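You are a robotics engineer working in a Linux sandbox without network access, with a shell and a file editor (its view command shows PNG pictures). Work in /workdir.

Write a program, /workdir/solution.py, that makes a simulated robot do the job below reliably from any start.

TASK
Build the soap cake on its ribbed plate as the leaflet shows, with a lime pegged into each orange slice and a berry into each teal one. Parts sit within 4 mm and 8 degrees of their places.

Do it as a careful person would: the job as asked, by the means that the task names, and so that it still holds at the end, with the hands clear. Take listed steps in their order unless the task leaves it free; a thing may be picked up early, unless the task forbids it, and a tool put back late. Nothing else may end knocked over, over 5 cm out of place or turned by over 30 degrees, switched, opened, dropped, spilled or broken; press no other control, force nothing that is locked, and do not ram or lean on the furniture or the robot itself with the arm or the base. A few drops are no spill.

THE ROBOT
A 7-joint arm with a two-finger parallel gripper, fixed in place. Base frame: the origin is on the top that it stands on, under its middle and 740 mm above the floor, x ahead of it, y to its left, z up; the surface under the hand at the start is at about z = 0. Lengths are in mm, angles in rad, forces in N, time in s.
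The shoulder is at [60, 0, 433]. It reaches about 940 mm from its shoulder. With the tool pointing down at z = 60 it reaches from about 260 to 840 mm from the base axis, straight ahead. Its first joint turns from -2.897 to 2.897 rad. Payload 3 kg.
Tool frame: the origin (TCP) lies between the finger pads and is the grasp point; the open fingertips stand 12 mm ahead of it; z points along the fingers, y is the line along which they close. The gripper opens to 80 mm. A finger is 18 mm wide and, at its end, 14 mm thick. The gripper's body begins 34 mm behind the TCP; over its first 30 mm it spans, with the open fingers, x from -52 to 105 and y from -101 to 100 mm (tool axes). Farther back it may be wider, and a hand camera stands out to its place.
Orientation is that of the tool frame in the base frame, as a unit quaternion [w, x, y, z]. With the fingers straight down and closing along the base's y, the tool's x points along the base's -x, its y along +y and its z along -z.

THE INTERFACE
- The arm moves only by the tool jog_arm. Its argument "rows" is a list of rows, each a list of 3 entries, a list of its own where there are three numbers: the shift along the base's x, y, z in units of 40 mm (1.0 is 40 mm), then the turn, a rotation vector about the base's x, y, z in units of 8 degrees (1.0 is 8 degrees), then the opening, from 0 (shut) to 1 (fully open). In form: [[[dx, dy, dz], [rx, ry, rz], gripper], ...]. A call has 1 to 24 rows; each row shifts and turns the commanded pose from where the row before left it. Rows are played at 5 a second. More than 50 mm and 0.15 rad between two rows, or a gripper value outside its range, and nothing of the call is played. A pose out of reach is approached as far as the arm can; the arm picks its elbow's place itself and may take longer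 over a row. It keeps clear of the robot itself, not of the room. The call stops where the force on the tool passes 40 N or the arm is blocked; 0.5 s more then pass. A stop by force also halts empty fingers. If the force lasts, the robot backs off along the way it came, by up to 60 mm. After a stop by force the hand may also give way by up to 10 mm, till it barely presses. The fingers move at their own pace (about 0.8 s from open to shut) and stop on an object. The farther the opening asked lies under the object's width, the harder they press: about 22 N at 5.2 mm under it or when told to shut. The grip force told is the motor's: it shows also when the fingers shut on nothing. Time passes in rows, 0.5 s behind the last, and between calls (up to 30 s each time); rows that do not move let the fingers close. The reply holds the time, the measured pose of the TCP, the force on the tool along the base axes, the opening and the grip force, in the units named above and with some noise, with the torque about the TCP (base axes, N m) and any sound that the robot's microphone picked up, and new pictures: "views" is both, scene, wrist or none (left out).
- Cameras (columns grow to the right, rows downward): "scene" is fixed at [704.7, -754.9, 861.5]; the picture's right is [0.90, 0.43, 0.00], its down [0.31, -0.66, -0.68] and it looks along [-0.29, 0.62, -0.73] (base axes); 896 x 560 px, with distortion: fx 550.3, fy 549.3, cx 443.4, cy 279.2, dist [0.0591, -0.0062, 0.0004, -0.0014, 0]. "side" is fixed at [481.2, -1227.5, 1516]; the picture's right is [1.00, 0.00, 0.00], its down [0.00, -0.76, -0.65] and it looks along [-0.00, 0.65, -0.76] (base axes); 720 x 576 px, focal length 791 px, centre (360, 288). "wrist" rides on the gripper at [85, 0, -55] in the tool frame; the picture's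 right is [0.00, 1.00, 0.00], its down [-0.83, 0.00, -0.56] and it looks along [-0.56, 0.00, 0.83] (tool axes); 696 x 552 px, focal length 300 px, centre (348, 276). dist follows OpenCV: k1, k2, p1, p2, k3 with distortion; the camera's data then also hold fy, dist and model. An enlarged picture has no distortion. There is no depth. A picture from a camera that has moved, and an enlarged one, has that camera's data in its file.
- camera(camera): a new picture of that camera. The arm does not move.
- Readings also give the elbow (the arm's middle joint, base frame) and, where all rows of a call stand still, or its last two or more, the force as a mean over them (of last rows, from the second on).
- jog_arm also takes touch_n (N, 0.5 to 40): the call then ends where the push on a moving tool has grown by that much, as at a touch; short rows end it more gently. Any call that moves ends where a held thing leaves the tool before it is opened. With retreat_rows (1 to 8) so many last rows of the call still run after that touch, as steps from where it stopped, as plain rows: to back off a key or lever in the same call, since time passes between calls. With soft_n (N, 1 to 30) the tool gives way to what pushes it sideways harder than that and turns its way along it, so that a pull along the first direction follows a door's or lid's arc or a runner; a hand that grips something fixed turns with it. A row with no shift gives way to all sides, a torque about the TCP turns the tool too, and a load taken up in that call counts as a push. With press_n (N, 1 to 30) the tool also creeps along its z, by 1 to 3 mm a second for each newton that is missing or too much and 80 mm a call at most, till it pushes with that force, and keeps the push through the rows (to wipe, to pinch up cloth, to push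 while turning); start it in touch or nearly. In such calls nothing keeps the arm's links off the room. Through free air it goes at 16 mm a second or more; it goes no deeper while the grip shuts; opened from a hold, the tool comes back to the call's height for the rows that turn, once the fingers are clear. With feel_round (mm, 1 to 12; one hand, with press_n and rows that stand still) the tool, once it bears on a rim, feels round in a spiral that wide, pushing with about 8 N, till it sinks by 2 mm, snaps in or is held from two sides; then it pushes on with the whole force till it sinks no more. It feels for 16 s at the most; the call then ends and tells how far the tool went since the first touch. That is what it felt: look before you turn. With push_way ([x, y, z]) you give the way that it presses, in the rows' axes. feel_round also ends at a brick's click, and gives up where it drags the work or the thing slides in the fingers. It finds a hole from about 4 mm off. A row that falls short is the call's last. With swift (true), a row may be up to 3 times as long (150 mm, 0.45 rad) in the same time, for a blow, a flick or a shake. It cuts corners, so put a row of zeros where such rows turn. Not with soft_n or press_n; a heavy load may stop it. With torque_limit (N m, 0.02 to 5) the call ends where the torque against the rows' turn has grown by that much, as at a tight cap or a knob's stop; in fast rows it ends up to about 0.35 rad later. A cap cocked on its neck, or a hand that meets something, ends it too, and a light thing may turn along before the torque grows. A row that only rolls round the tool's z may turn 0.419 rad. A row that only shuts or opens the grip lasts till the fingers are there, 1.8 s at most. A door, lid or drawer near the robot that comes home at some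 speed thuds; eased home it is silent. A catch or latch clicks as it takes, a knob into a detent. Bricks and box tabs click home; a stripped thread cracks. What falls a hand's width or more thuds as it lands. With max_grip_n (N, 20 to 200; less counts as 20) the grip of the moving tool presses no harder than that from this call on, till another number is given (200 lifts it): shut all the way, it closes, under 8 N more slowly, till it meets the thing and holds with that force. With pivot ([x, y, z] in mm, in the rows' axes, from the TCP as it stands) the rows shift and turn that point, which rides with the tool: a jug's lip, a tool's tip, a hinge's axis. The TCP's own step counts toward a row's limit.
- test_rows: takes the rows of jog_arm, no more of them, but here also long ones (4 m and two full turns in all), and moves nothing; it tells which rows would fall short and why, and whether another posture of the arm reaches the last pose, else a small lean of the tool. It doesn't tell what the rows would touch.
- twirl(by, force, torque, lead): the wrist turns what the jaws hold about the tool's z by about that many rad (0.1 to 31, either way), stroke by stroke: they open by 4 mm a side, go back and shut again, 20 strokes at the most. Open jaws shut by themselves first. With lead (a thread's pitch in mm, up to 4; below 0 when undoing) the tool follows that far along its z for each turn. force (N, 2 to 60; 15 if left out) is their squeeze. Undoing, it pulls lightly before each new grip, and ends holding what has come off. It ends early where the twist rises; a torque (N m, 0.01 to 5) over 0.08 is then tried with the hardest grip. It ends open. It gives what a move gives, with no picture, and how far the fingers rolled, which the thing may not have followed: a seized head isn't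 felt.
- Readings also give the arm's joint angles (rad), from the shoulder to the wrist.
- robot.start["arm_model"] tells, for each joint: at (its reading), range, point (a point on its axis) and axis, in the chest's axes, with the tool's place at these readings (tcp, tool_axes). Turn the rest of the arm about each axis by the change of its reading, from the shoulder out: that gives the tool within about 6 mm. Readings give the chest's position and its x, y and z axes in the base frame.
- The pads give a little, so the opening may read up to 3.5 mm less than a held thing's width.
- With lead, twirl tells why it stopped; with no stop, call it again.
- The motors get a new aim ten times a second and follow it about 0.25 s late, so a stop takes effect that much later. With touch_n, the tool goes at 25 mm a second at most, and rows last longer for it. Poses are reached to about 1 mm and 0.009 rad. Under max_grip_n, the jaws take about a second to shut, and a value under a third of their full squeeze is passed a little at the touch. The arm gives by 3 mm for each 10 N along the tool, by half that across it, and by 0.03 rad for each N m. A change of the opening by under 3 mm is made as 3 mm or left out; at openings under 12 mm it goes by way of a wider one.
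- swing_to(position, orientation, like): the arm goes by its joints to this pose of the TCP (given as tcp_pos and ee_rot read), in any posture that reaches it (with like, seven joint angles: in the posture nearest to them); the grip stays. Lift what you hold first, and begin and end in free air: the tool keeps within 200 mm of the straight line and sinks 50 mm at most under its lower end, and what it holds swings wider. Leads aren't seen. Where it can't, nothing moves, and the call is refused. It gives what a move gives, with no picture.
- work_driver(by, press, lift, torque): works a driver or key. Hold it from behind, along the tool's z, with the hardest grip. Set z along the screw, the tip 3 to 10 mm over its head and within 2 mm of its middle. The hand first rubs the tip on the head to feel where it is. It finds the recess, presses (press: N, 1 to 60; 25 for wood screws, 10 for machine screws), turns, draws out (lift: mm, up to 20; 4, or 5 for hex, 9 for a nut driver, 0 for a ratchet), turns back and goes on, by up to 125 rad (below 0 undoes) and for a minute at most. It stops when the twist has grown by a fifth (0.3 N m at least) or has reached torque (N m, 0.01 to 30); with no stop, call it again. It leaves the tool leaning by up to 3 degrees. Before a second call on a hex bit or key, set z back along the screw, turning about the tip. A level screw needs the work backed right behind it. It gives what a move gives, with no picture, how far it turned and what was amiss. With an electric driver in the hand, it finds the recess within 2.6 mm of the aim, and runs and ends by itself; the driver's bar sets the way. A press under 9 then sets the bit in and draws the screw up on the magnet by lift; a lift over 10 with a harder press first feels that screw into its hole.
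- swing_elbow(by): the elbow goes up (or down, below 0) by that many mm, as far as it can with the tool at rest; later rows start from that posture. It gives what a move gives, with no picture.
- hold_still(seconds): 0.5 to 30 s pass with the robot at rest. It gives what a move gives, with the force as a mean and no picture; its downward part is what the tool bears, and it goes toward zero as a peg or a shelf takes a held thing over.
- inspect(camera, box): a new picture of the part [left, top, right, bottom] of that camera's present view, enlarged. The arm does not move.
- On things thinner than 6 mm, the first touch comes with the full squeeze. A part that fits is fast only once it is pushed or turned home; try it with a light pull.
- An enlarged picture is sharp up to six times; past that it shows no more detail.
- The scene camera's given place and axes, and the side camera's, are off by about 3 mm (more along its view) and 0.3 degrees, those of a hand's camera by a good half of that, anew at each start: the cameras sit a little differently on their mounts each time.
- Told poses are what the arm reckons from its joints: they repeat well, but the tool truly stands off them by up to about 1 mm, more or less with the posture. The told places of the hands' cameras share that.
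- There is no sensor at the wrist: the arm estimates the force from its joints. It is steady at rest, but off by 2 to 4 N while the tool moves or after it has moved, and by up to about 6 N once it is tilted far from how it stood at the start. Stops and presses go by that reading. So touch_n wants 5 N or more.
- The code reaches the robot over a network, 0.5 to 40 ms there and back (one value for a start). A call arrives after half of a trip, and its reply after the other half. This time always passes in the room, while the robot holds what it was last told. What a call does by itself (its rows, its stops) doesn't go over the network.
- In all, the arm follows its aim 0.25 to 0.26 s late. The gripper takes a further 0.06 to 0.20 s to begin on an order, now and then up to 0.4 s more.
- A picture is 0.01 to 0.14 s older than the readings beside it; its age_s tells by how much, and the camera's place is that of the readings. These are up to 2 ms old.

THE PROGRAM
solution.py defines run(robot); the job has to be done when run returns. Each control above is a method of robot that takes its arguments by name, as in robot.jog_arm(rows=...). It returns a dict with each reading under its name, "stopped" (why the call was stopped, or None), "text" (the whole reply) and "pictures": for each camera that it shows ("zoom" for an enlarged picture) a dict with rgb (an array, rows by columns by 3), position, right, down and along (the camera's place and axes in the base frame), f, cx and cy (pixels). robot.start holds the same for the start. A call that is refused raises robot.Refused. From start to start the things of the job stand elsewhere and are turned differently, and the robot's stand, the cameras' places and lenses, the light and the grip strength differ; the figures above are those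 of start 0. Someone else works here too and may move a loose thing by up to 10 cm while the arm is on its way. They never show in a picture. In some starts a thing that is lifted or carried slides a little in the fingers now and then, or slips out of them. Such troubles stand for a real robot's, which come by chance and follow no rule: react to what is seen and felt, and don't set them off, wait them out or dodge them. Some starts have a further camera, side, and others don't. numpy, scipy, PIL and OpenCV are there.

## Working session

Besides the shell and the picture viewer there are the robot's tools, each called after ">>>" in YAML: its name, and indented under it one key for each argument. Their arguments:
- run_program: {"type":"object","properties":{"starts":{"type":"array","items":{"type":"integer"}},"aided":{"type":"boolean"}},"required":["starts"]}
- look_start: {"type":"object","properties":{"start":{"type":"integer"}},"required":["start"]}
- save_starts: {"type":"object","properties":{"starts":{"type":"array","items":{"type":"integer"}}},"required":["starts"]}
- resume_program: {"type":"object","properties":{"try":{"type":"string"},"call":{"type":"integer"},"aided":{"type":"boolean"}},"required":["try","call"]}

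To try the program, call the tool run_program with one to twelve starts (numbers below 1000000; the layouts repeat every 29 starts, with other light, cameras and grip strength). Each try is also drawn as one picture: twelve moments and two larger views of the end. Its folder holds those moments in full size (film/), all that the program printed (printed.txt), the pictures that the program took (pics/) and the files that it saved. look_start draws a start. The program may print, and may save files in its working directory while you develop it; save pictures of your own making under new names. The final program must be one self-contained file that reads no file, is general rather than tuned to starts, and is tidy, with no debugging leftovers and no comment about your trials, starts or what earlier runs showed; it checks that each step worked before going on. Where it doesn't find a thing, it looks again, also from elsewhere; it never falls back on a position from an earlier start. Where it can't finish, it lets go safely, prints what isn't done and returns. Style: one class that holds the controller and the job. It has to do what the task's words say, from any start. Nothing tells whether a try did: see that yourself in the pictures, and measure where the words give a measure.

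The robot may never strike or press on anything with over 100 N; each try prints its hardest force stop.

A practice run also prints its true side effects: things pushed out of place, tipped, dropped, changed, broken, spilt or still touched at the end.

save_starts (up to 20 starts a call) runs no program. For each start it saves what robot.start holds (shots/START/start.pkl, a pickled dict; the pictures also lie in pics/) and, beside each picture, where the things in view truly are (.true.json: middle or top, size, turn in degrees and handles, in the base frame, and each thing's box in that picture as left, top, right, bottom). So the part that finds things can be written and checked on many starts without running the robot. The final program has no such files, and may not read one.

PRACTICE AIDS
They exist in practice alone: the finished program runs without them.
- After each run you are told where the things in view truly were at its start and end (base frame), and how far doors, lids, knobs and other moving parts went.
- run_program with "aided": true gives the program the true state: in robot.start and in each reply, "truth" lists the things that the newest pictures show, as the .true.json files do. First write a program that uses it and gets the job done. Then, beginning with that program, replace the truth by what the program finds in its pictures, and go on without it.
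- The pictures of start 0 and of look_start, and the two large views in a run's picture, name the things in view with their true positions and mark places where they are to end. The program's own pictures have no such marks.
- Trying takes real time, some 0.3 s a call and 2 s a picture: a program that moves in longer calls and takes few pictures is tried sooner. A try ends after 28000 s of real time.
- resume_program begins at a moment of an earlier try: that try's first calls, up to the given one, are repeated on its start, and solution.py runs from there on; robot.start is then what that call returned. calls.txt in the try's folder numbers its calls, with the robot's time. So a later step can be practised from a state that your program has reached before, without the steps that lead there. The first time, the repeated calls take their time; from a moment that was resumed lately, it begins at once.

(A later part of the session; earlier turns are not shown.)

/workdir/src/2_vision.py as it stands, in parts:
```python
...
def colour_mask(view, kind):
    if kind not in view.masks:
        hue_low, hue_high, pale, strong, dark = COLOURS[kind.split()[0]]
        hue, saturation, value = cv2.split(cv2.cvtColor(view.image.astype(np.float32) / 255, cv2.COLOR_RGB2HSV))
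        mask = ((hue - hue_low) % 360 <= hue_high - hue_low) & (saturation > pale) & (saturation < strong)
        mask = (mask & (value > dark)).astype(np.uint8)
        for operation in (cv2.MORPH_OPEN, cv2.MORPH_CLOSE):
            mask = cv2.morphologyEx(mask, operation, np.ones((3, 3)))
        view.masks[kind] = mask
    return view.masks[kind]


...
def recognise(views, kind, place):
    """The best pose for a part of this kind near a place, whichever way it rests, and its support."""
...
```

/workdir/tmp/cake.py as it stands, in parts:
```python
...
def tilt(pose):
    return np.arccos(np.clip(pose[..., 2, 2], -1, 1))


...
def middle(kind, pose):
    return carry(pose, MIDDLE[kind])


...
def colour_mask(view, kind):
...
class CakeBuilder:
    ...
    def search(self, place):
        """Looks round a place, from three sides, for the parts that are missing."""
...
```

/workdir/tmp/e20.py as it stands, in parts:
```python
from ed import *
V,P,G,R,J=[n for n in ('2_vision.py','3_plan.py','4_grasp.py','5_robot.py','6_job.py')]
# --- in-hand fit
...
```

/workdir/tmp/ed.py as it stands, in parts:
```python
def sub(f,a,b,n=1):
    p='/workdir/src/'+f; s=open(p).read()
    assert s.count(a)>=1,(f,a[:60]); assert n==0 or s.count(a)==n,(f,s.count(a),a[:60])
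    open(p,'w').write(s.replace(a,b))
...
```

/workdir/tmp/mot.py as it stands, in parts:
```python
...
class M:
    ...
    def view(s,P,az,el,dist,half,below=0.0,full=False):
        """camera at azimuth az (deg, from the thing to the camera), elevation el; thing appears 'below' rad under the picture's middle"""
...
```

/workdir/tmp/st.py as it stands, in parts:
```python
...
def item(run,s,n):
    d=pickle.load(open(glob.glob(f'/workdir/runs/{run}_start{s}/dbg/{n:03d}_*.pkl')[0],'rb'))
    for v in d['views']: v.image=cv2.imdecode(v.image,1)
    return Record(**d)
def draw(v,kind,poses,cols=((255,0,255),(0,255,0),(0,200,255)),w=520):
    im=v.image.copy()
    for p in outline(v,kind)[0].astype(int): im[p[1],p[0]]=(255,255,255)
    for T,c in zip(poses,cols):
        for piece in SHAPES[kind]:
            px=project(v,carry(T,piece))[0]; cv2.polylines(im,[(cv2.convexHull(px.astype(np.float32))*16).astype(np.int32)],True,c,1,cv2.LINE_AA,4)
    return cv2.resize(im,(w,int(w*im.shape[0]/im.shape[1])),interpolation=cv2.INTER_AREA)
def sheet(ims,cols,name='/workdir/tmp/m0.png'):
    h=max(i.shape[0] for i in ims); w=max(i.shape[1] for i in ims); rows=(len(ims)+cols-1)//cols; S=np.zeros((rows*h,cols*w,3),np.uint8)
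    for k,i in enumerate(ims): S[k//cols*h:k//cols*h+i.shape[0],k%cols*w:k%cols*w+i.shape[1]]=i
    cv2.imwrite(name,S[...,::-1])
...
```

View /workdir/tmp/m0.png

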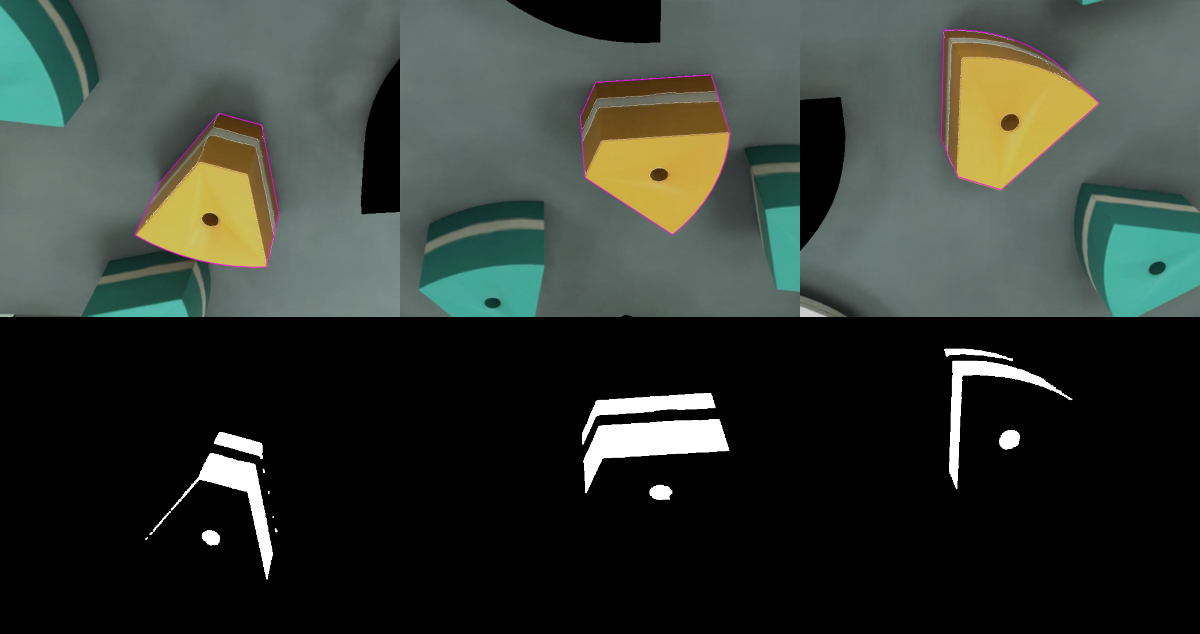

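```bash
cd /workdir/tmp; cat > v3.py <<'E'
import re,glob,numpy as np,collections
rows=[]
for d in sorted(glob.glob('/workdir/runs/0[345]*_start*')):
    run,s=d.split('/')[-1].split('_start')
    if not glob.glob(d+'/log.txt') or not glob.glob(d+'/dbg/*'): continue
    T=open(d+'/log.txt').read(); g=re.search(r'gains \[(.*?)\]',T)
    if not g: continue
    low=[f'{m[1]}#{m[2]}:{m[3]}' for m in re.finditer(r'fit (?:reach_for|confirm|inspect) (\w+) #(\d+).*sup (\S+)',T) if 0.2<float(m[3])<0.6]
    nf=T.count('not found yet')
    if low or nf: rows.append((np.mean(np.array(g[1].split(),float)).round(2),run,s,nf,*low[:8]))
for r in sorted(rows): print(*r)
E
python v3.py
```

```text
0.8 051 254 4 orange#44:0.59
0.87 031 180 0 lime#152:0.27 orange#180:0.43
0.9 034 199 0 lime#112:0.47 lime#123:0.38 berry#153:0.34
0.9 047 231 0 berry#144:0.58
0.93 031 191 0 lime#168:0.59 berry#172:0.56
0.93 031 192 0 orange#35:0.57 orange#237:0.35 orange#243:0.29 orange#249:0.28 orange#254:0.28 orange#259:0.27 orange#264:0.31 orange#269:0.33
0.93 050 252 0 teal#73:0.56 teal#78:0.49
0.93 051 260 0 berry#144:0.51
0.93 051 264 0 berry#129:0.58
1.0 034 194 0 lime#104:0.38 lime#120:0.39 lime#138:0.34 lime#154:0.58
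1.0 034 197 0 lime#157:0.38 lime#173:0.37 lime#189:0.55 lime#200:0.59
1.0 034 204 0 lime#98:0.32 lime#114:0.38 lime#130:0.48 lime#134:0.59 lime#142:0.38 berry#180:0.46 berry#182:0.37
1.0 047 236 3
1.0 047 239 0 berry#139:0.41
1.0 050 242 0 cream#159:0.47
1.0 050 245 0 berry#150:0.58
1.0 050 248 1
1.03 031 177 0 berry#163:0.41
1.03 031 190 0 berry#153:0.59
1.03 034 193 0 lime#114:0.38 lime#130:0.37 lime#146:0.41 lime#148:0.57 lime#150:0.58 lime#160:0.43
1.03 034 202 0 lime#103:0.55 lime#114:0.38 lime#132:0.28 lime#148:0.51 lime#159:0.39
1.03 044 205 0 cream#184:0.53
1.03 044 206 0 berry#147:0.58
1.03 044 210 0 berry#137:0.47
1.03 044 213 0 cream#167:0.36
1.03 044 216 0 berry#151:0.58
1.03 045 227 1
1.03 051 256 1
1.07 045 220 0 lime#158:0.59
1.1 031 184 20 cream#173:0.34
1.1 034 196 0 lime#106:0.34 lime#122:0.35 lime#138:0.27 lime#155:0.37 lime#171:0.37 lime#188:0.43
1.1 034 198 0 lime#105:0.37 lime#121:0.36 lime#137:0.55
1.1 034 200 0 lime#92:0.31 lime#108:0.55 lime#119:0.42 lime#121:0.58
1.1 034 203 0 lime#94:0.35 lime#121:0.35 lime#137:0.38
1.13 045 223 0 teal#77:0.53
1.13 047 237 2
1.13 050 250 5
1.2 034 195 0 lime#121:0.34 lime#158:0.35 lime#174:0.54 lime#189:0.23 lime#205:0.37 berry#221:0.24 berry#242:0.45 berry#244:0.34
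1.2 034 201 0 lime#134:0.38 lime#150:0.39 lime#177:0.38 berry#234:0.46 berry#236:0.40
```

```bash
cd /workdir/tmp; grep -h "cream\|core" ../runs/051_start254/log.txt | cut -c1-120; grep -h "fit.*orange" ../runs/051_start254/log.txt | cut -c1-120; cat > v1.py <<'E'
from st import *
import re
T=open('/workdir/runs/051_start254/log.txt').read()
ns=[int(re.search(p,T)[1]) for p in (r'reach_for core #(\d+)',r'reach_for cream #(\d+)',r'confirm cream #(\d+)',r'reach_for berry #(\d+)')]
ims=[];ms=[]
for n in ns:
    d=item('051',254,n); v=d.views[0]; ims.append(draw(v,d.kind,[d.after],w=340)); ms.append(cv2.resize(np.dstack([colour_mask(v,d.kind)*255]*3),ims[0].shape[1::-1]))
sheet(ims+ms,4)
E
python v1.py
```

```text
    92   rec core [810.9 314.4  37.4] t0 h0 sup 0.93 n3 #7
    92   rec cream [ 254.7 -162.9   31.2] t0 h-0 sup 0.88 n3 #16
   693 PICK core [810.9 314.4  37.4] t0 h0 cost 0.9 w54/80 [809. 314.  66.] lean 23 cam 23 sl 0  -> [465.  86.  25.] t0 
   700   fit reach_for core #86 d [-0.6 -0.6  0. ] r [-0.1 -0.   0.7] sup 0.99
   714   fit check_load core #87 d [ 0.6  0.  -0. ] r [ 0.1  0.2 -0.1] sup 0.85
   721   fit check_load core #88 d [ 0. -0. -0.] r [ 0.2  0.  -0.1] sup 0.86
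  1197 PICK cream [ 254.7 -162.9   31.2] t0 h-0 cost 2.7 w32/38 [ 255. -163.   35.] lean 7 cam 7 sl 0  -> [465.  86.  71
  1206   fit reach_for cream #183 d [-0.1  0.5 -0. ] r [ 0.  -0.   0.8] sup 0.94
  1218   fit check_load cream #184 d [-0.1  0.1  0.1] r [ 0.  -0.5  0. ] sup 0.63
  1222   fit check_load cream #185 d [-0.2 -0.   0. ] r [ 0.  -0.4  0. ] sup 0.70
  1232   fit confirm cream #187 d [ 0.7 -0.1  0.3] r [-0.2  0.3 -1.2] sup 0.94
  1247   fit inspect cream #196 d [-0.3 -0.4  0.7] r [ 1.3  0.4 -0.2] sup 0.89
   192   fit reach_for orange #25 d [-0.7 -0.2  0. ] r [-0.3  0.4 -0. ] sup 0.96
   204   fit check_load orange #26 d [-0.1  0.3  0.2] r [ 0.2 -0.3 -0. ] sup 0.71
   212   fit check_load orange #27 d [-0.1 -0.   0. ] r [ 0.1 -0.2  0.3] sup 0.73
   231   fit reach_for orange #30 d [-0.  -0.3  0. ] r [-0.   0.1 -0.1] sup 1.01
   244   fit check_load orange #31 d [0.4 0.4 0.4] r [ 0.  -0.   0.4] sup 0.97
   252   fit check_load orange #32 d [-0.  0.  0.] r [-0.   0.   0.1] sup 0.87
   266   fit reach_for orange #35 d [ 0.   0.4 -0.1] r [ 0.  -0.   0.1] sup 0.66
   280   fit check_load orange #36 d [-0.1  0.1  0.2] r [-0.3  0.1 -0.3] sup 0.82
   284   fit check_load orange #37 d [-0.3  0.1 -0.1] r [ 0.1 -1.1 -0.2] sup 0.63
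   420   fit reach_for orange #44 d [ 0.5 -0.3  0.3] r [-0.   0.1 -0.1] sup 0.59
   433   fit check_load orange #45 d [ 0.1  0.3 -0. ] r [0.  0.2 0.3] sup 0.84
   436   fit check_load orange #46 d [-0.  -0.1 -0. ] r [0.  0.1 0.1] sup 0.73
```

View /workdir/tmp/m0.png

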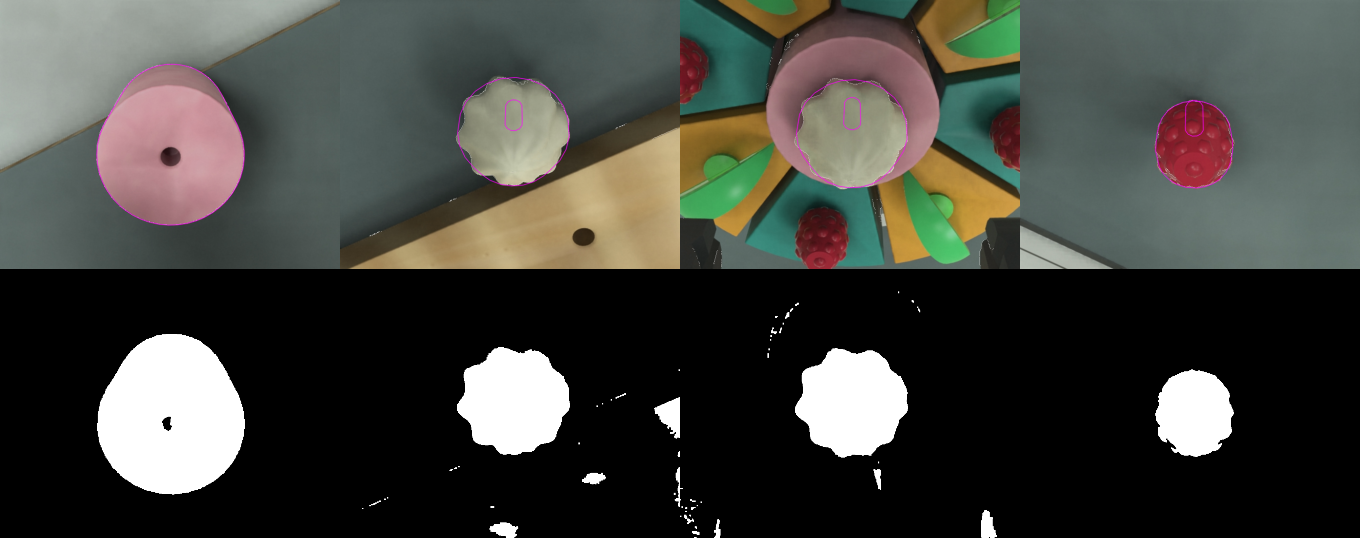

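```bash
cd /workdir/tmp; cat > e1.py <<'E'
from ed import *
sub('2_vision.py','''        mask = (mask & (value > dark)).astype(np.uint8)
''','''        if kind.startswith("orange"):
            # Where the red is burnt out, orange turns into a paler yellow.
            red = view.image[..., 0]
            mask |= (red > 0.96 * red.max()) & (np.abs(hue - 55) < 15) & (saturation > 0.48)
        mask = (mask & (value > dark)).astype(np.uint8)
''')
E
python e1.py; sh build.sh; python lint.py; cat > v1.py <<'E'
from st import *
for n in (1,17,18,39,41,42):
    d=item('051',254,n); p,s=recognise(d.views,d.kind,d.place); print(n,middle(d.kind,p),round(np.degrees(tilt(p))),round(s,2))
E
python v1.py
```

```text
unused ['run', '__init__']
1894 lines
1 [879.69 239.54  28.79] 0 0.89
17 [551.22 233.3   29.16] 0 0.92
18 [648.43 218.99  28.79] 0 0.71
39 [648.3  219.21  28.97] 0 0.83
41 [648.05 219.07  28.97] 0 0.87
42 [648.08 219.22  28.99] 0 0.94
```

>>> run_program:
  starts: [265,266,267,268,269,270,271,272,273,274,275,276]

```text
start 265: the program ran to its end; ended at 983 s after 769 calls; force stops 0; side effects: none; picture: runs/052_start265/film.png
truly, at the start (base frame, mm): lemongrass soap slice middle [517.0, 341.0, 24.0], turned -115.0 degrees; pegged soap lime middle [235.0, 18.0, 25.0], turned -143.0 degrees; mint soap slice middle [692.0, 300.0, 29.0], turned -31.0 degrees; soap berry middle [346.0, 135.0, 26.0], turned -123.0 degrees; lemongrass soap slice middle [767.0, 216.0, 29.0], turned 135.0 degrees; pegged soap lime middle [223.0, -70.0, 16.0], turned -137.0 degrees; mint soap slice middle [466.0, 424.0, 20.0], turned 41.0 degrees; soap berry middle [676.0, 32.0, 26.0], turned 97.0 degrees; lemongrass soap slice middle [766.0, 345.0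, 29.0], turned 135.0 degrees; pegged soap lime middle [525.0, -51.0, 25.0], turned 55.0 degrees; mint soap slice middle [598.0, -1.0, 29.0], turned 127.0 degrees; soap berry middle [281.0, -190.0, 26.0], turned 60.0 degrees; lemongrass soap slice middle [688.0, 167.0, 29.0], turned 137.0 degrees; pegged soap lime middle [466.0, -121.0, 25.0], turned 176.0 degrees; mint soap slice middle [837.0, 294.0, 29.0], turned 109.0 degrees; soap berry middle [578.0, -81.0, 26.0], turned 178.0 degrees
truly, at the end (base frame, mm): lemongrass soap slice middle [541.0, 82.0, 45.0], turned -45.0 degrees; pegged soap lime middle [459.0, 162.0, 69.0], turned -135.0 degrees; mint soap slice middle [501.0, 178.0, 45.0], turned 90.0 degrees; soap berry middle [501.0, 64.0, 70.0], turned -172.0 degrees; lemongrass soap slice middle [461.0, 161.0, 45.0], turned 135.0 degrees; pegged soap lime middle [541.0, 163.0, 69.0], turned 135.0 degrees; mint soap slice middle [557.0, 122.0, 45.0], turned 0.0 degrees; soap berry middle [501.0, 181.0, 70.0], turned 166.0 degrees; lemongrass soap slice middle [461.0, 83.0, 45.0], turned -135.0 degrees; pegged soap lime middle [460.0, 82.0, 69.0], turned 134.0 degrees; mint soap slice middle [445.0, 122.0, 45.0], turned -179.0 degrees; soap berry middle [443.0, 122.0, 70.0], turned 48.0 degrees; lemongrass soap slice middle [540.0, 160.0, 45.0], turned 46.0 degrees; pegged soap lime middle [543.0, 80.0, 69.0], turned -135.0 degrees; mint soap slice middle [501.0, 66.0, 45.0], turned -90.0 degrees; soap berry middle [559.0, 122.0, 70.0], turned -142.0 degrees
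359MB 956s 1 setbacks; The cake is complete.

start 266: the program ran to its end; ended at 1114 s after 870 calls; force stops 0; side effects: none; picture: runs/052_start266/film.png
truly, at the start (base frame, mm): lemongrass soap slice middle [474.0, 481.0, 20.0], turned -108.0 degrees; pegged soap lime middle [235.0, -86.0, 25.0], turned 26.0 degrees; mint soap slice middle [703.0, 401.0, 29.0], turned -142.0 degrees; soap berry middle [234.0, 3.0, 26.0], turned -29.0 degrees; lemongrass soap slice middle [776.0, 200.0, 29.0], turned 22.0 degrees; pegged soap lime middle [269.0, 48.0, 25.0], turned -179.0 degrees; mint soap slice middle [766.0, 448.0, 29.0], turned -127.0 degrees; soap berry middle [506.0, -58.0, 26.0], turned -89.0 degrees; lemongrass soap slice middle [823.0, 315.0, 29.0], turned 166.0 degrees; pegged soap lime middle [362.0, -52.0, 29.0], turned -135.0 degrees; mint soap slice middle [737.0, 116.0, 29.0], turned -152.0 degrees; soap berry middle [414.0, -226.0, 26.0], turned 105.0 degrees; lemongrass soap slice middle [638.0, 217.0, 29.0], turned 135.0 degrees; pegged soap lime middle [546.0, -24.0, 25.0], turned -134.0 degrees; mint soap slice middle [703.0, 292.0, 29.0], turned -41.0 degrees; soap berry middle [649.0, 22.0, 26.0], turned 51.0 degrees
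truly, at the end (base frame, mm): lemongrass soap slice middle [540.0, 160.0, 45.0], turned 45.0 degrees; pegged soap lime middle [460.0, 163.0, 69.0], turned 45.0 degrees; mint soap slice middle [445.0, 121.0, 45.0], turned -179.0 degrees; soap berry middle [502.0, 64.0, 70.0], turned 65.0 degrees; lemongrass soap slice middle [462.0, 82.0, 45.0], turned -135.0 degrees; pegged soap lime middle [542.0, 81.0, 69.0], turned 44.0 degrees; mint soap slice middle [557.0, 121.0, 45.0], turned -1.0 degrees; soap berry middle [501.0, 180.0, 70.0], turned -54.0 degrees; lemongrass soap slice middle [540.0, 83.0, 45.0], turned -45.0 degrees; pegged soap lime middle [461.0, 80.0, 69.0], turned -45.0 degrees; mint soap slice middle [501.0, 178.0, 45.0], turned 90.0 degrees; soap berry middle [560.0, 122.0, 70.0], turned -178.0 degrees; lemongrass soap slice middle [461.0, 161.0, 45.0], turned 135.0 degrees; pegged soap lime middle [542.0, 161.0, 69.0], turned -44.0 degrees; mint soap slice middle [501.0, 66.0, 45.0], turned -91.0 degrees; soap berry middle [442.0, 121.0, 70.0], turned 66.0 degrees
360MB 1039s 3 setbacks; The cake is complete.

start 267: the program ran to its end; ended at 994 s after 778 calls; force stops 0; side effects: none; picture: runs/052_start267/film.png
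truly, at the start (base frame, mm): lemongrass soap slice middle [567.0, 413.0, 20.0], turned 52.0 degrees; pegged soap lime middle [207.0, -4.0, 13.0], turned 139.0 degrees; mint soap slice middle [546.0, 255.0, 29.0], turned 171.0 degrees; soap berry middle [221.0, -170.0, 26.0], turned 18.0 degrees; lemongrass soap slice middle [732.0, 181.0, 29.0], turned 135.0 degrees; pegged soap lime middle [222.0, 52.0, 16.0], turned 52.0 degrees; mint soap slice middle [665.0, 374.0, 29.0], turned 135.0 degrees; soap berry middle [431.0, -60.0, 26.0], turned -37.0 degrees; lemongrass soap slice middle [883.0, 216.0, 29.0], turned 79.0 degrees; pegged soap lime middle [496.0, -129.0, 25.0], turned 0.0 degrees; mint soap slice middle [558.0, -63.0, 29.0], turned 115.0 degrees; soap berry middle [380.0, -240.0, 26.0], turned -91.0 degrees; lemongrass soap slice middle [603.0, 182.0, 29.0], turned 135.0 degrees; pegged soap lime middle [419.0, -101.0, 29.0], turned -135.0 degrees; mint soap slice middle [817.0, 150.0, 29.0], turned 116.0 degrees; soap berry middle [445.0, -168.0, 26.0], turned 2.0 degrees
truly, at the end (base frame, mm): lemongrass soap slice middle [505.0, 125.0, 45.0], turned 46.0 degrees; pegged soap lime middle [424.0, 127.0, 69.0], turned 45.0 degrees; mint soap slice middle [521.0, 86.0, 45.0], turned 1.0 degrees; soap berry middle [465.0, 145.0, 70.0], turned -167.0 degrees; lemongrass soap slice middle [426.0, 125.0, 45.0], turned 136.0 degrees; pegged soap lime middle [506.0, 44.0, 69.0], turned 45.0 degrees; mint soap slice middle [466.0, 142.0, 45.0], turned 90.0 degrees; soap berry middle [465.0, 27.0, 70.0], turned -36.0 degrees; lemongrass soap slice middle [505.0, 46.0, 45.0], turned -46.0 degrees; pegged soap lime middle [507.0, 128.0, 69.0], turned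 -45.0 degrees; mint soap slice middle [409.0, 86.0, 45.0], turned 180.0 degrees; soap berry middle [406.0, 86.0, 70.0], turned -85.0 degrees; lemongrass soap slice middle [425.0, 46.0, 45.0], turned -135.0 degrees; pegged soap lime middle [423.0, 45.0, 69.0], turned -44.0 degrees; mint soap slice middle [466.0, 30.0, 45.0], turned -90.0 degrees; soap berry middle [523.0, 86.0, 70.0], turned 71.0 degrees
348MB 989s 3 setbacks; The cake is complete.

start 268: the program ran to its end; ended at 1059 s after 814 calls; force stops 1, the hardest at 40 N; side effects: none; picture: runs/052_start268/film.png
truly, at the start (base frame, mm): lemongrass soap slice middle [81.0, -379.0, 20.0], turned -40.0 degrees; pegged soap lime middle [287.0, -658.0, 25.0], turned 59.0 degrees; mint soap slice middle [124.0, -184.0, 25.0], turned 179.0 degrees; soap berry middle [165.0, -535.0, 26.0], turned 105.0 degrees; lemongrass soap slice middle [318.0, 21.0, 29.0], turned 1.0 degrees; pegged soap lime middle [239.0, -616.0, 29.0], turned 177.0 degrees; mint soap slice middle [221.0, 85.0, 29.0], turned 154.0 degrees; soap berry middle [371.0, -371.0, 18.0], turned -179.0 degrees; lemongrass soap slice middle [384.0, 122.0, 27.0], turned 168.0 degrees; pegged soap lime middle [293.0, -531.0, 29.0], turned -90.0 degrees; mint soap slice middle [439.0, -346.0, 29.0], turned 34.0 degrees; soap berry middle [424.0, -632.0, 26.0], turned -52.0 degrees; lemongrass soap slice middle [352.0, -140.0, 29.0], turned -34.0 degrees; pegged soap lime middle [431.0, -495.0, 25.0], turned -131.0 degrees; mint soap slice middle [298.0, -55.0, 29.0], turned -180.0 degrees; soap berry middle [368.0, -531.0, 30.0], turned -90.0 degrees
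truly, at the end (base frame, mm): lemongrass soap slice middle [269.0, -254.0, 45.0], turned 90.0 degrees; pegged soap lime middle [268.0, -369.0, 69.0], turned -1.0 degrees; mint soap slice middle [229.0, -349.0, 45.0], turned -135.0 degrees; soap berry middle [310.0, -267.0, 70.0], turned -34.0 degrees; lemongrass soap slice middle [268.0, -365.0, 45.0], turned -90.0 degrees; pegged soap lime middle [269.0, -252.0, 69.0], turned -180.0 degrees; mint soap slice middle [228.0, -270.0, 45.0], turned 135.0 degrees; soap berry middle [227.0, -350.0, 70.0], turned -54.0 degrees; lemongrass soap slice middle [324.0, -309.0, 45.0], turned 1.0 degrees; pegged soap lime middle [210.0, -310.0, 69.0], turned -89.0 degrees; mint soap slice middle [307.0, -349.0, 45.0], turned -45.0 degrees; soap berry middle [226.0, -267.0, 70.0], turned -56.0 degrees; lemongrass soap slice middle [213.0, -309.0, 45.0], turned 180.0 degrees; pegged soap lime middle [327.0, -310.0, 69.0], turned -90.0 degrees; mint soap slice middle [308.0, -270.0, 45.0], turned 45.0 degrees; soap berry middle [309.0, -351.0, 70.0], turned -108.0 degrees
370MB 1061s 0 setbacks; The cake is complete.

start 269: the program ran to its end; ended at 917 s after 740 calls; force stops 0; side effects: none; picture: runs/052_start269/film.png
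truly, at the start (base frame, mm): lemongrass soap slice middle [432.0, 251.0, 25.0], turned -45.0 degrees; pegged soap lime middle [187.0, 11.0, 16.0], turned 140.0 degrees; mint soap slice middle [767.0, 398.0, 26.0], turned 141.0 degrees; soap berry middle [233.0, -155.0, 26.0], turned 115.0 degrees; lemongrass soap slice middle [836.0, 332.0, 26.0], turned 9.0 degrees; pegged soap lime middle [192.0, -125.0, 25.0], turned -46.0 degrees; mint soap slice middle [625.0, 346.0, 29.0], turned 48.0 degrees; soap berry middle [600.0, 48.0, 26.0], turned -142.0 degrees; lemongrass soap slice middle [730.0, 309.0, 29.0], turned 135.0 degrees; pegged soap lime middle [502.0, -122.0, 25.0], turned -153.0 degrees; mint soap slice middle [602.0, 157.0, 29.0], turned -70.0 degrees; soap berry middle [375.0, -213.0, 26.0], turned -92.0 degrees; lemongrass soap slice middle [563.0, -24.0, 29.0], turned 175.0 degrees; pegged soap lime middle [443.0, -207.0, 25.0], turned -24.0 degrees; mint soap slice middle [667.0, 246.0, 29.0], turned 135.0 degrees; soap berry middle [412.0, -166.0, 26.0], turned 79.0 degrees
truly, at the end (base frame, mm): lemongrass soap slice middle [426.0, 46.0, 45.0], turned -135.0 degrees; pegged soap lime middle [424.0, 44.0, 69.0], turned -45.0 degrees; mint soap slice middle [522.0, 87.0, 45.0], turned 0.0 degrees; soap berry middle [465.0, 144.0, 70.0], turned -127.0 degrees; lemongrass soap slice middle [426.0, 126.0, 45.0], turned 135.0 degrees; pegged soap lime middle [424.0, 128.0, 69.0], turned 44.0 degrees; mint soap slice middle [466.0, 142.0, 45.0], turned 91.0 degrees; soap berry middle [523.0, 86.0, 70.0], turned -160.0 degrees; lemongrass soap slice middle [505.0, 126.0, 45.0], turned 45.0 degrees; pegged soap lime middle [507.0, 128.0,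 69.0], turned -45.0 degrees; mint soap slice middle [465.0, 29.0, 45.0], turned -90.0 degrees; soap berry middle [465.0, 26.0, 70.0], turned -4.0 degrees; lemongrass soap slice middle [504.0, 46.0, 45.0], turned -44.0 degrees; pegged soap lime middle [505.0, 44.0, 69.0], turned 45.0 degrees; mint soap slice middle [410.0, 86.0, 45.0], turned -179.0 degrees; soap berry middle [407.0, 86.0, 70.0], turned 133.0 degrees
350MB 900s 0 setbacks; The cake is complete.

start 270: the program ran to its end; ended at 1094 s after 910 calls; force stops 0; side effects: none; picture: runs/052_start270/film.png
truly, at the start (base frame, mm): lemongrass soap slice middle [391.0, 422.0, 20.0], turned -123.0 degrees; pegged soap lime middle [342.0, 159.0, 16.0], turned -41.0 degrees; mint soap slice middle [546.0, 239.0, 29.0], turned -96.0 degrees; soap berry middle [281.0, 112.0, 17.0], turned 36.0 degrees; lemongrass soap slice middle [695.0, 209.0, 29.0], turned -66.0 degrees; pegged soap lime middle [226.0, -150.0, 25.0], turned -104.0 degrees; mint soap slice middle [697.0, 466.0, 27.0], turned 65.0 degrees; soap berry middle [454.0, -168.0, 26.0], turned 76.0 degrees; lemongrass soap slice middle [730.0, 309.0, 29.0], turned 135.0 degrees; pegged soap lime middle [527.0, -74.0, 25.0], turned 75.0 degrees; mint soap slice middle [586.0, -28.0, 29.0], turned 158.0 degrees; soap berry middle [398.0, -261.0, 26.0], turned -25.0 degrees; lemongrass soap slice middle [603.0, 182.0, 29.0], turned 135.0 degrees; pegged soap lime middle [409.0, -42.0, 25.0], turned -115.0 degrees; mint soap slice middle [828.0, 154.0, 29.0], turned 178.0 degrees; soap berry middle [469.0, -84.0, 26.0], turned 71.0 degrees
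truly, at the end (base frame, mm): lemongrass soap slice middle [506.0, 125.0, 45.0], turned 45.0 degrees; pegged soap lime middle [507.0, 44.0, 69.0], turned -134.0 degrees; mint soap slice middle [465.0, 141.0, 45.0], turned 91.0 degrees; soap berry middle [409.0, 85.0, 70.0], turned -20.0 degrees; lemongrass soap slice middle [505.0, 46.0, 45.0], turned -46.0 degrees; pegged soap lime middle [425.0, 126.0, 69.0], turned -134.0 degrees; mint soap slice middle [465.0, 30.0, 45.0], turned -91.0 degrees; soap berry middle [525.0, 86.0, 70.0], turned 149.0 degrees; lemongrass soap slice middle [426.0, 125.0, 45.0], turned 135.0 degrees; pegged soap lime middle [508.0, 127.0, 69.0], turned 135.0 degrees; mint soap slice middle [411.0, 86.0, 45.0], turned -180.0 degrees; soap berry middle [465.0, 27.0, 70.0], turned -26.0 degrees; lemongrass soap slice middle [426.0, 46.0, 45.0], turned -136.0 degrees; pegged soap lime middle [425.0, 44.0, 69.0], turned -45.0 degrees; mint soap slice middle [522.0, 86.0, 45.0], turned 0.0 degrees; soap berry middle [465.0, 144.0, 70.0], turned 88.0 degrees
364MB 1106s 2 setbacks; The cake is complete.

start 271: the program ran to its end; ended at 1094 s after 838 calls; force stops 0; side effects: none; picture: runs/052_start271/film.png
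truly, at the start (base frame, mm): lemongrass soap slice middle [556.0, 241.0, 29.0], turned 46.0 degrees; pegged soap lime middle [302.0, 118.0, 16.0], turned -150.0 degrees; mint soap slice middle [517.0, 342.0, 23.0], turned -147.0 degrees; soap berry middle [188.0, -52.0, 26.0], turned 7.0 degrees; lemongrass soap slice middle [834.0, 142.0, 29.0], turned 135.0 degrees; pegged soap lime middle [217.0, -159.0, 25.0], turned 114.0 degrees; mint soap slice middle [715.0, 432.0, 29.0], turned -178.0 degrees; soap berry middle [541.0, -117.0, 26.0], turned -13.0 degrees; lemongrass soap slice middle [789.0, 202.0, 29.0], turned 35.0 degrees; pegged soap lime middle [523.0, -42.0, 25.0], turned 48.0 degrees; mint soap slice middle [643.0, 41.0, 29.0], turned -85.0 degrees; soap berry middle [378.0, -267.0, 26.0], turned 33.0 degrees; lemongrass soap slice middle [603.0, 182.0, 29.0], turned 135.0 degrees; pegged soap lime middle [422.0, -50.0, 25.0], turned 37.0 degrees; mint soap slice middle [805.0, 361.0, 26.0], turned 140.0 degrees; soap berry middle [606.0, -19.0, 26.0], turned 132.0 degrees
truly, at the end (base frame, mm): lemongrass soap slice middle [505.0, 126.0, 45.0], turned 45.0 degrees; pegged soap lime middle [506.0, 45.0, 69.0], turned 45.0 degrees; mint soap slice middle [465.0, 143.0, 45.0], turned 90.0 degrees; soap berry middle [465.0, 29.0, 70.0], turned 147.0 degrees; lemongrass soap slice middle [504.0, 48.0, 45.0], turned -45.0 degrees; pegged soap lime middle [424.0, 128.0, 69.0], turned 45.0 degrees; mint soap slice middle [521.0, 87.0, 45.0], turned 0.0 degrees; soap berry middle [464.0, 146.0, 70.0], turned 73.0 degrees; lemongrass soap slice middle [427.0, 48.0, 45.0], turned -135.0 degrees; pegged soap lime middle [507.0, 128.0, 69.0], turned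 134.0 degrees; mint soap slice middle [409.0, 87.0, 45.0], turned 180.0 degrees; soap berry middle [406.0, 88.0, 70.0], turned 71.0 degrees; lemongrass soap slice middle [425.0, 126.0, 45.0], turned 135.0 degrees; pegged soap lime middle [425.0, 47.0, 69.0], turned 134.0 degrees; mint soap slice middle [465.0, 31.0, 45.0], turned -90.0 degrees; soap berry middle [524.0, 87.0, 70.0], turned 148.0 degrees
361MB 1022s 5 setbacks; The cake is complete.

start 272: the program ran to its end; ended at 955 s after 782 calls; force stops 0; side effects: none; picture: runs/052_start272/film.png
truly, at the start (base frame, mm): lemongrass soap slice middle [564.0, 208.0, 29.0], turned 81.0 degrees; pegged soap lime middle [228.0, 24.0, 16.0], turned -95.0 degrees; mint soap slice middle [392.0, 309.0, 20.0], turned -117.0 degrees; soap berry middle [233.0, -174.0, 26.0], turned 77.0 degrees; lemongrass soap slice middle [740.0, 169.0, 29.0], turned -10.0 degrees; pegged soap lime middle [380.0, 186.0, 16.0], turned -21.0 degrees; mint soap slice middle [666.0, 419.0, 29.0], turned 136.0 degrees; soap berry middle [453.0, -208.0, 26.0], turned 146.0 degrees; lemongrass soap slice middle [782.0, 340.0, 29.0], turned -38.0 degrees; pegged soap lime middle [394.0, -15.0, 25.0], turned 32.0 degrees; mint soap slice middle [628.0, 28.0, 29.0], turned 151.0 degrees; soap berry middle [328.0, -236.0, 26.0], turned 49.0 degrees; lemongrass soap slice middle [617.0, 147.0, 29.0], turned 136.0 degrees; pegged soap lime middle [451.0, -63.0, 16.0], turned -60.0 degrees; mint soap slice middle [667.0, 246.0, 29.0], turned 135.0 degrees; soap berry middle [402.0, -175.0, 26.0], turned -161.0 degrees
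truly, at the end (base frame, mm): lemongrass soap slice middle [425.0, 46.0, 45.0], turned -134.0 degrees; pegged soap lime middle [426.0, 127.0, 69.0], turned 45.0 degrees; mint soap slice middle [465.0, 30.0, 45.0], turned -90.0 degrees; soap berry middle [466.0, 144.0, 70.0], turned -145.0 degrees; lemongrass soap slice middle [505.0, 46.0, 45.0], turned -45.0 degrees; pegged soap lime middle [424.0, 45.0, 69.0], turned -45.0 degrees; mint soap slice middle [465.0, 142.0, 45.0], turned 90.0 degrees; soap berry middle [524.0, 86.0, 70.0], turned 148.0 degrees; lemongrass soap slice middle [427.0, 125.0, 45.0], turned 135.0 degrees; pegged soap lime middle [507.0, 44.0, 69.0], turned 45.0 degrees; mint soap slice middle [410.0, 86.0, 45.0], turned -179.0 degrees; soap berry middle [466.0, 27.0, 70.0], turned 164.0 degrees; lemongrass soap slice middle [506.0, 125.0, 45.0], turned 46.0 degrees; pegged soap lime middle [507.0, 127.0, 69.0], turned 135.0 degrees; mint soap slice middle [521.0, 86.0, 45.0], turned 1.0 degrees; soap berry middle [408.0, 86.0, 70.0], turned -154.0 degrees
361MB 954s 0 setbacks; The cake is complete.

start 273: the program ran to its end; ended at 1194 s after 935 calls; force stops 0; side effects: none; picture: runs/052_start273/film.png
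truly, at the start (base frame, mm): lemongrass soap slice middle [568.0, 190.0, 29.0], turned 117.0 degrees; pegged soap lime middle [179.0, -38.0, 25.0], turned 162.0 degrees; mint soap slice middle [347.0, 247.0, 20.0], turned 132.0 degrees; soap berry middle [174.0, -157.0, 18.0], turned -47.0 degrees; lemongrass soap slice middle [732.0, 181.0, 29.0], turned 135.0 degrees; pegged soap lime middle [224.0, 5.0, 25.0], turned 106.0 degrees; mint soap slice middle [426.0, 322.0, 20.0], turned -25.0 degrees; soap berry middle [403.0, -26.0, 26.0], turned 90.0 degrees; lemongrass soap slice middle [663.0, 225.0, 29.0], turned 35.0 degrees; pegged soap lime middle [379.0, -141.0, 29.0], turned 74.0 degrees; mint soap slice middle [662.0, 103.0, 29.0], turned 49.0 degrees; soap berry middle [250.0, -204.0, 26.0], turned -64.0 degrees; lemongrass soap slice middle [600.0, 2.0, 29.0], turned 70.0 degrees; pegged soap lime middle [438.0, -49.0, 16.0], turned -154.0 degrees; mint soap slice middle [805.0, 360.0, 26.0], turned 59.0 degrees; soap berry middle [507.0, -67.0, 26.0], turned -103.0 degrees
truly, at the end (base frame, mm): lemongrass soap slice middle [505.0, 46.0, 45.0], turned -45.0 degrees; pegged soap lime middle [425.0, 126.0, 69.0], turned -136.0 degrees; mint soap slice middle [466.0, 142.0, 45.0], turned 90.0 degrees; soap berry middle [523.0, 86.0, 70.0], turned 61.0 degrees; lemongrass soap slice middle [427.0, 125.0, 45.0], turned 135.0 degrees; pegged soap lime middle [507.0, 45.0, 69.0], turned -135.0 degrees; mint soap slice middle [409.0, 86.0, 45.0], turned 180.0 degrees; soap berry middle [464.0, 28.0, 70.0], turned 11.0 degrees; lemongrass soap slice middle [505.0, 125.0, 45.0], turned 46.0 degrees; pegged soap lime middle [424.0, 46.0, 69.0], turned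 135.0 degrees; mint soap slice middle [465.0, 29.0, 45.0], turned -91.0 degrees; soap berry middle [407.0, 86.0, 70.0], turned -37.0 degrees; lemongrass soap slice middle [426.0, 47.0, 45.0], turned -134.0 degrees; pegged soap lime middle [506.0, 127.0, 69.0], turned -45.0 degrees; mint soap slice middle [521.0, 86.0, 45.0], turned 0.0 degrees; soap berry middle [466.0, 145.0, 70.0], turned -131.0 degrees
359MB 1168s 0 setbacks; The cake is complete.

start 274: the program ran to its end; ended at 1022 s after 800 calls; force stops 0; side effects: none; picture: runs/052_start274/film.png
truly, at the start (base frame, mm): lemongrass soap slice middle [697.0, 411.0, 29.0], turned 158.0 degrees; pegged soap lime middle [180.0, 6.0, 16.0], turned 85.0 degrees; mint soap slice middle [382.0, 324.0, 20.0], turned -37.0 degrees; soap berry middle [173.0, -116.0, 26.0], turned 163.0 degrees; lemongrass soap slice middle [741.0, 307.0, 29.0], turned -63.0 degrees; pegged soap lime middle [251.0, 26.0, 25.0], turned -22.0 degrees; mint soap slice middle [569.0, 319.0, 29.0], turned 134.0 degrees; soap berry middle [366.0, -48.0, 30.0], turned -135.0 degrees; lemongrass soap slice middle [846.0, 219.0, 29.0], turned -49.0 degrees; pegged soap lime middle [439.0, -37.0, 16.0], turned 116.0 degrees; mint soap slice middle [512.0, -71.0, 29.0], turned 137.0 degrees; soap berry middle [320.0, -215.0, 26.0], turned 161.0 degrees; lemongrass soap slice middle [692.0, 70.0, 29.0], turned -81.0 degrees; pegged soap lime middle [574.0, -44.0, 25.0], turned -139.0 degrees; mint soap slice middle [666.0, 246.0, 29.0], turned 135.0 degrees; soap berry middle [442.0, -136.0, 26.0], turned -64.0 degrees
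truly, at the end (base frame, mm): lemongrass soap slice middle [503.0, 47.0, 45.0], turned -45.0 degrees; pegged soap lime middle [423.0, 127.0, 69.0], turned -134.0 degrees; mint soap slice middle [464.0, 31.0, 45.0], turned -90.0 degrees; soap berry middle [465.0, 28.0, 70.0], turned -126.0 degrees; lemongrass soap slice middle [425.0, 47.0, 45.0], turned -136.0 degrees; pegged soap lime middle [504.0, 46.0, 69.0], turned -135.0 degrees; mint soap slice middle [522.0, 85.0, 45.0], turned -1.0 degrees; soap berry middle [406.0, 86.0, 70.0], turned -135.0 degrees; lemongrass soap slice middle [425.0, 126.0, 45.0], turned 135.0 degrees; pegged soap lime middle [505.0, 127.0, 69.0], turned 135.0 degrees; mint soap slice middle [408.0, 87.0, 45.0], turned -180.0 degrees; soap berry middle [464.0, 146.0, 70.0], turned -13.0 degrees; lemongrass soap slice middle [504.0, 125.0, 45.0], turned 45.0 degrees; pegged soap lime middle [423.0, 46.0, 69.0], turned -45.0 degrees; mint soap slice middle [464.0, 143.0, 45.0], turned 90.0 degrees; soap berry middle [525.0, 86.0, 70.0], turned -24.0 degrees
352MB 981s 0 setbacks; The cake is complete.

start 275: the program ran to its end; ended at 909 s after 723 calls; force stops 0; side effects: none; picture: runs/052_start275/film.png
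truly, at the start (base frame, mm): lemongrass soap slice middle [624.0, 304.0, 29.0], turned -141.0 degrees; pegged soap lime middle [196.0, -121.0, 25.0], turned 77.0 degrees; mint soap slice middle [671.0, 406.0, 29.0], turned -62.0 degrees; soap berry middle [344.0, 163.0, 17.0], turned 126.0 degrees; lemongrass soap slice middle [768.0, 152.0, 29.0], turned 23.0 degrees; pegged soap lime middle [260.0, 102.0, 16.0], turned 40.0 degrees; mint soap slice middle [390.0, 302.0, 20.0], turned 47.0 degrees; soap berry middle [549.0, -110.0, 26.0], turned -76.0 degrees; lemongrass soap slice middle [730.0, 309.0, 29.0], turned 135.0 degrees; pegged soap lime middle [473.0, -144.0, 25.0], turned 113.0 degrees; mint soap slice middle [638.0, 44.0, 29.0], turned -15.0 degrees; soap berry middle [395.0, -217.0, 26.0], turned 88.0 degrees; lemongrass soap slice middle [603.0, 182.0, 29.0], turned 135.0 degrees; pegged soap lime middle [516.0, -51.0, 25.0], turned 25.0 degrees; mint soap slice middle [667.0, 246.0, 29.0], turned 135.0 degrees; soap berry middle [463.0, -94.0, 26.0], turned 59.0 degrees
truly, at the end (base frame, mm): lemongrass soap slice middle [505.0, 47.0, 45.0], turned -46.0 degrees; pegged soap lime middle [424.0, 129.0, 69.0], turned 46.0 degrees; mint soap slice middle [465.0, 31.0, 45.0], turned -90.0 degrees; soap berry middle [465.0, 28.0, 70.0], turned -128.0 degrees; lemongrass soap slice middle [505.0, 127.0, 45.0], turned 45.0 degrees; pegged soap lime middle [506.0, 46.0, 69.0], turned 45.0 degrees; mint soap slice middle [409.0, 86.0, 45.0], turned -179.0 degrees; soap berry middle [523.0, 87.0, 70.0], turned -31.0 degrees; lemongrass soap slice middle [426.0, 127.0, 45.0], turned 135.0 degrees; pegged soap lime middle [425.0, 46.0, 69.0],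 turned -45.0 degrees; mint soap slice middle [521.0, 86.0, 45.0], turned 0.0 degrees; soap berry middle [464.0, 145.0, 70.0], turned -157.0 degrees; lemongrass soap slice middle [426.0, 48.0, 45.0], turned -134.0 degrees; pegged soap lime middle [507.0, 128.0, 69.0], turned 135.0 degrees; mint soap slice middle [465.0, 143.0, 45.0], turned 90.0 degrees; soap berry middle [406.0, 87.0, 70.0], turned 39.0 degrees
349MB 887s 2 setbacks; The cake is complete.

start 276: the program ran to its end; ended at 983 s after 772 calls; force stops 0; side effects: none; picture: runs/052_start276/film.png
truly, at the start (base frame, mm): lemongrass soap slice middle [486.0, 403.0, 20.0], turned -26.0 degrees; pegged soap lime middle [322.0, 152.0, 16.0], turned -37.0 degrees; mint soap slice middle [421.0, 253.0, 24.0], turned 3.0 degrees; soap berry middle [235.0, 61.0, 17.0], turned 129.0 degrees; lemongrass soap slice middle [810.0, 121.0, 29.0], turned -131.0 degrees; pegged soap lime middle [280.0, 83.0, 16.0], turned 73.0 degrees; mint soap slice middle [627.0, 369.0, 29.0], turned -132.0 degrees; soap berry middle [464.0, -22.0, 18.0], turned -62.0 degrees; lemongrass soap slice middle [730.0, 309.0, 29.0], turned 135.0 degrees; pegged soap lime middle [564.0, -51.0, 25.0], turned 103.0 degrees; mint soap slice middle [673.0, 75.0, 29.0], turned 113.0 degrees; soap berry middle [269.0, -202.0, 26.0], turned -46.0 degrees; lemongrass soap slice middle [603.0, 182.0, 29.0], turned 135.0 degrees; pegged soap lime middle [517.0, -115.0, 25.0], turned -156.0 degrees; mint soap slice middle [667.0, 246.0, 29.0], turned 135.0 degrees; soap berry middle [450.0, -175.0, 26.0], turned 55.0 degrees
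truly, at the end (base frame, mm): lemongrass soap slice middle [505.0, 46.0, 45.0], turned -45.0 degrees; pegged soap lime middle [507.0, 45.0, 69.0], turned -135.0 degrees; mint soap slice middle [465.0, 30.0, 45.0], turned -90.0 degrees; soap berry middle [407.0, 86.0, 70.0], turned 117.0 degrees; lemongrass soap slice middle [426.0, 126.0, 45.0], turned 135.0 degrees; pegged soap lime middle [424.0, 128.0, 69.0], turned 45.0 degrees; mint soap slice middle [466.0, 142.0, 45.0], turned 90.0 degrees; soap berry middle [524.0, 86.0, 70.0], turned -124.0 degrees; lemongrass soap slice middle [506.0, 126.0, 45.0], turned 45.0 degrees; pegged soap lime middle [508.0, 127.0, 69.0], turned -45.0 degrees; mint soap slice middle [522.0, 86.0, 45.0], turned 0.0 degrees; soap berry middle [464.0, 28.0, 70.0], turned -46.0 degrees; lemongrass soap slice middle [426.0, 47.0, 45.0], turned -135.0 degrees; pegged soap lime middle [423.0, 46.0, 69.0], turned -45.0 degrees; mint soap slice middle [410.0, 86.0, 45.0], turned -179.0 degrees; soap berry middle [466.0, 145.0, 70.0], turned 162.0 degrees
354MB 932s 2 setbacks; The cake is complete.
```

```bash
cd /workdir && grep -h "###\|stopped" runs/052_start*/log.txt | cut -c1-220 | head -60; ls runs | tail -15
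```

```text
   246 ### Setback: the orange part does not show where it was.
   983 ### The cake is complete.
   388 ### Setback: the teal part slid in the fingers.
   469 ### Setback: the fingers missed the teal part.
   520   stopped jog_arm stopped in row 4: the held thing left the tool; the commanded pose is now the measured one [0.8, 0.0, 1.2]
   556 ### Setback: the teal part slipped out of the fingers.
  1114 ### The cake is complete.
   319 ### Setback: the teal part slid in the fingers.
   640   stopped jog_arm stopped in row 3: the arm was blocked (arm near the robot's body); the commanded pose is now the measured one [2.0, -1.7, 2.0]
   645 ### Setback: stopped in row 3: the arm was blocked (arm near the robot's body); the commanded pose is now the measured one.
   680 ### Setback: the lime part slid in the fingers.
   994 ### The cake is complete.
  1037   stopped jog_arm stopped in row 10: the force on the tool passed its limit at 40 N (the readings are from after the stop); the commanded pose is now the measured one [0.9, -1.4, 0.0]
  1059 ### The cake is complete.
   917 ### The cake is complete.
   676 ### Setback: the core part has shifted.
   958 ### Setback: the berry part has shifted.
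  1094 ### The cake is complete.
   255   stopped jog_arm stopped in row 7: the held thing left the tool; the commanded pose is now the measured one [-0.4, -0.1, -2.2]
   283 ### Setback: the orange part slipped out of the fingers.
   318   stopped jog_arm stopped in row 4: the held thing left the tool; the commanded pose is now the measured one [-0.8, -0.9, -1.0]
   351 ### Setback: the orange part slipped out of the fingers.
   569 ### Setback: the teal part does not show where it was.
   954 ### Setback: the arm cannot go straight down here.
  1077 ### Setback: the cream part does not show in its place.
  1094 ### The cake is complete.
   955 ### The cake is complete.
  1194 ### The cake is complete.
  1022 ### The cake is complete.
   348 ### Setback: the teal part does not show where it was.
   683 ### Setback: the lime part slid in the fingers.
   909 ### The cake is complete.
   340 ### Setback: the orange part does not show where it was.
   876 ### Setback: the arm cannot go straight down here.
   983 ### The cake is complete.
051_start262
051_start263
051_start264
052_start265
052_start266
052_start267
052_start268
052_start269
052_start270
052_start271
052_start272
052_start273
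052_start274
052_start275
052_start276
```

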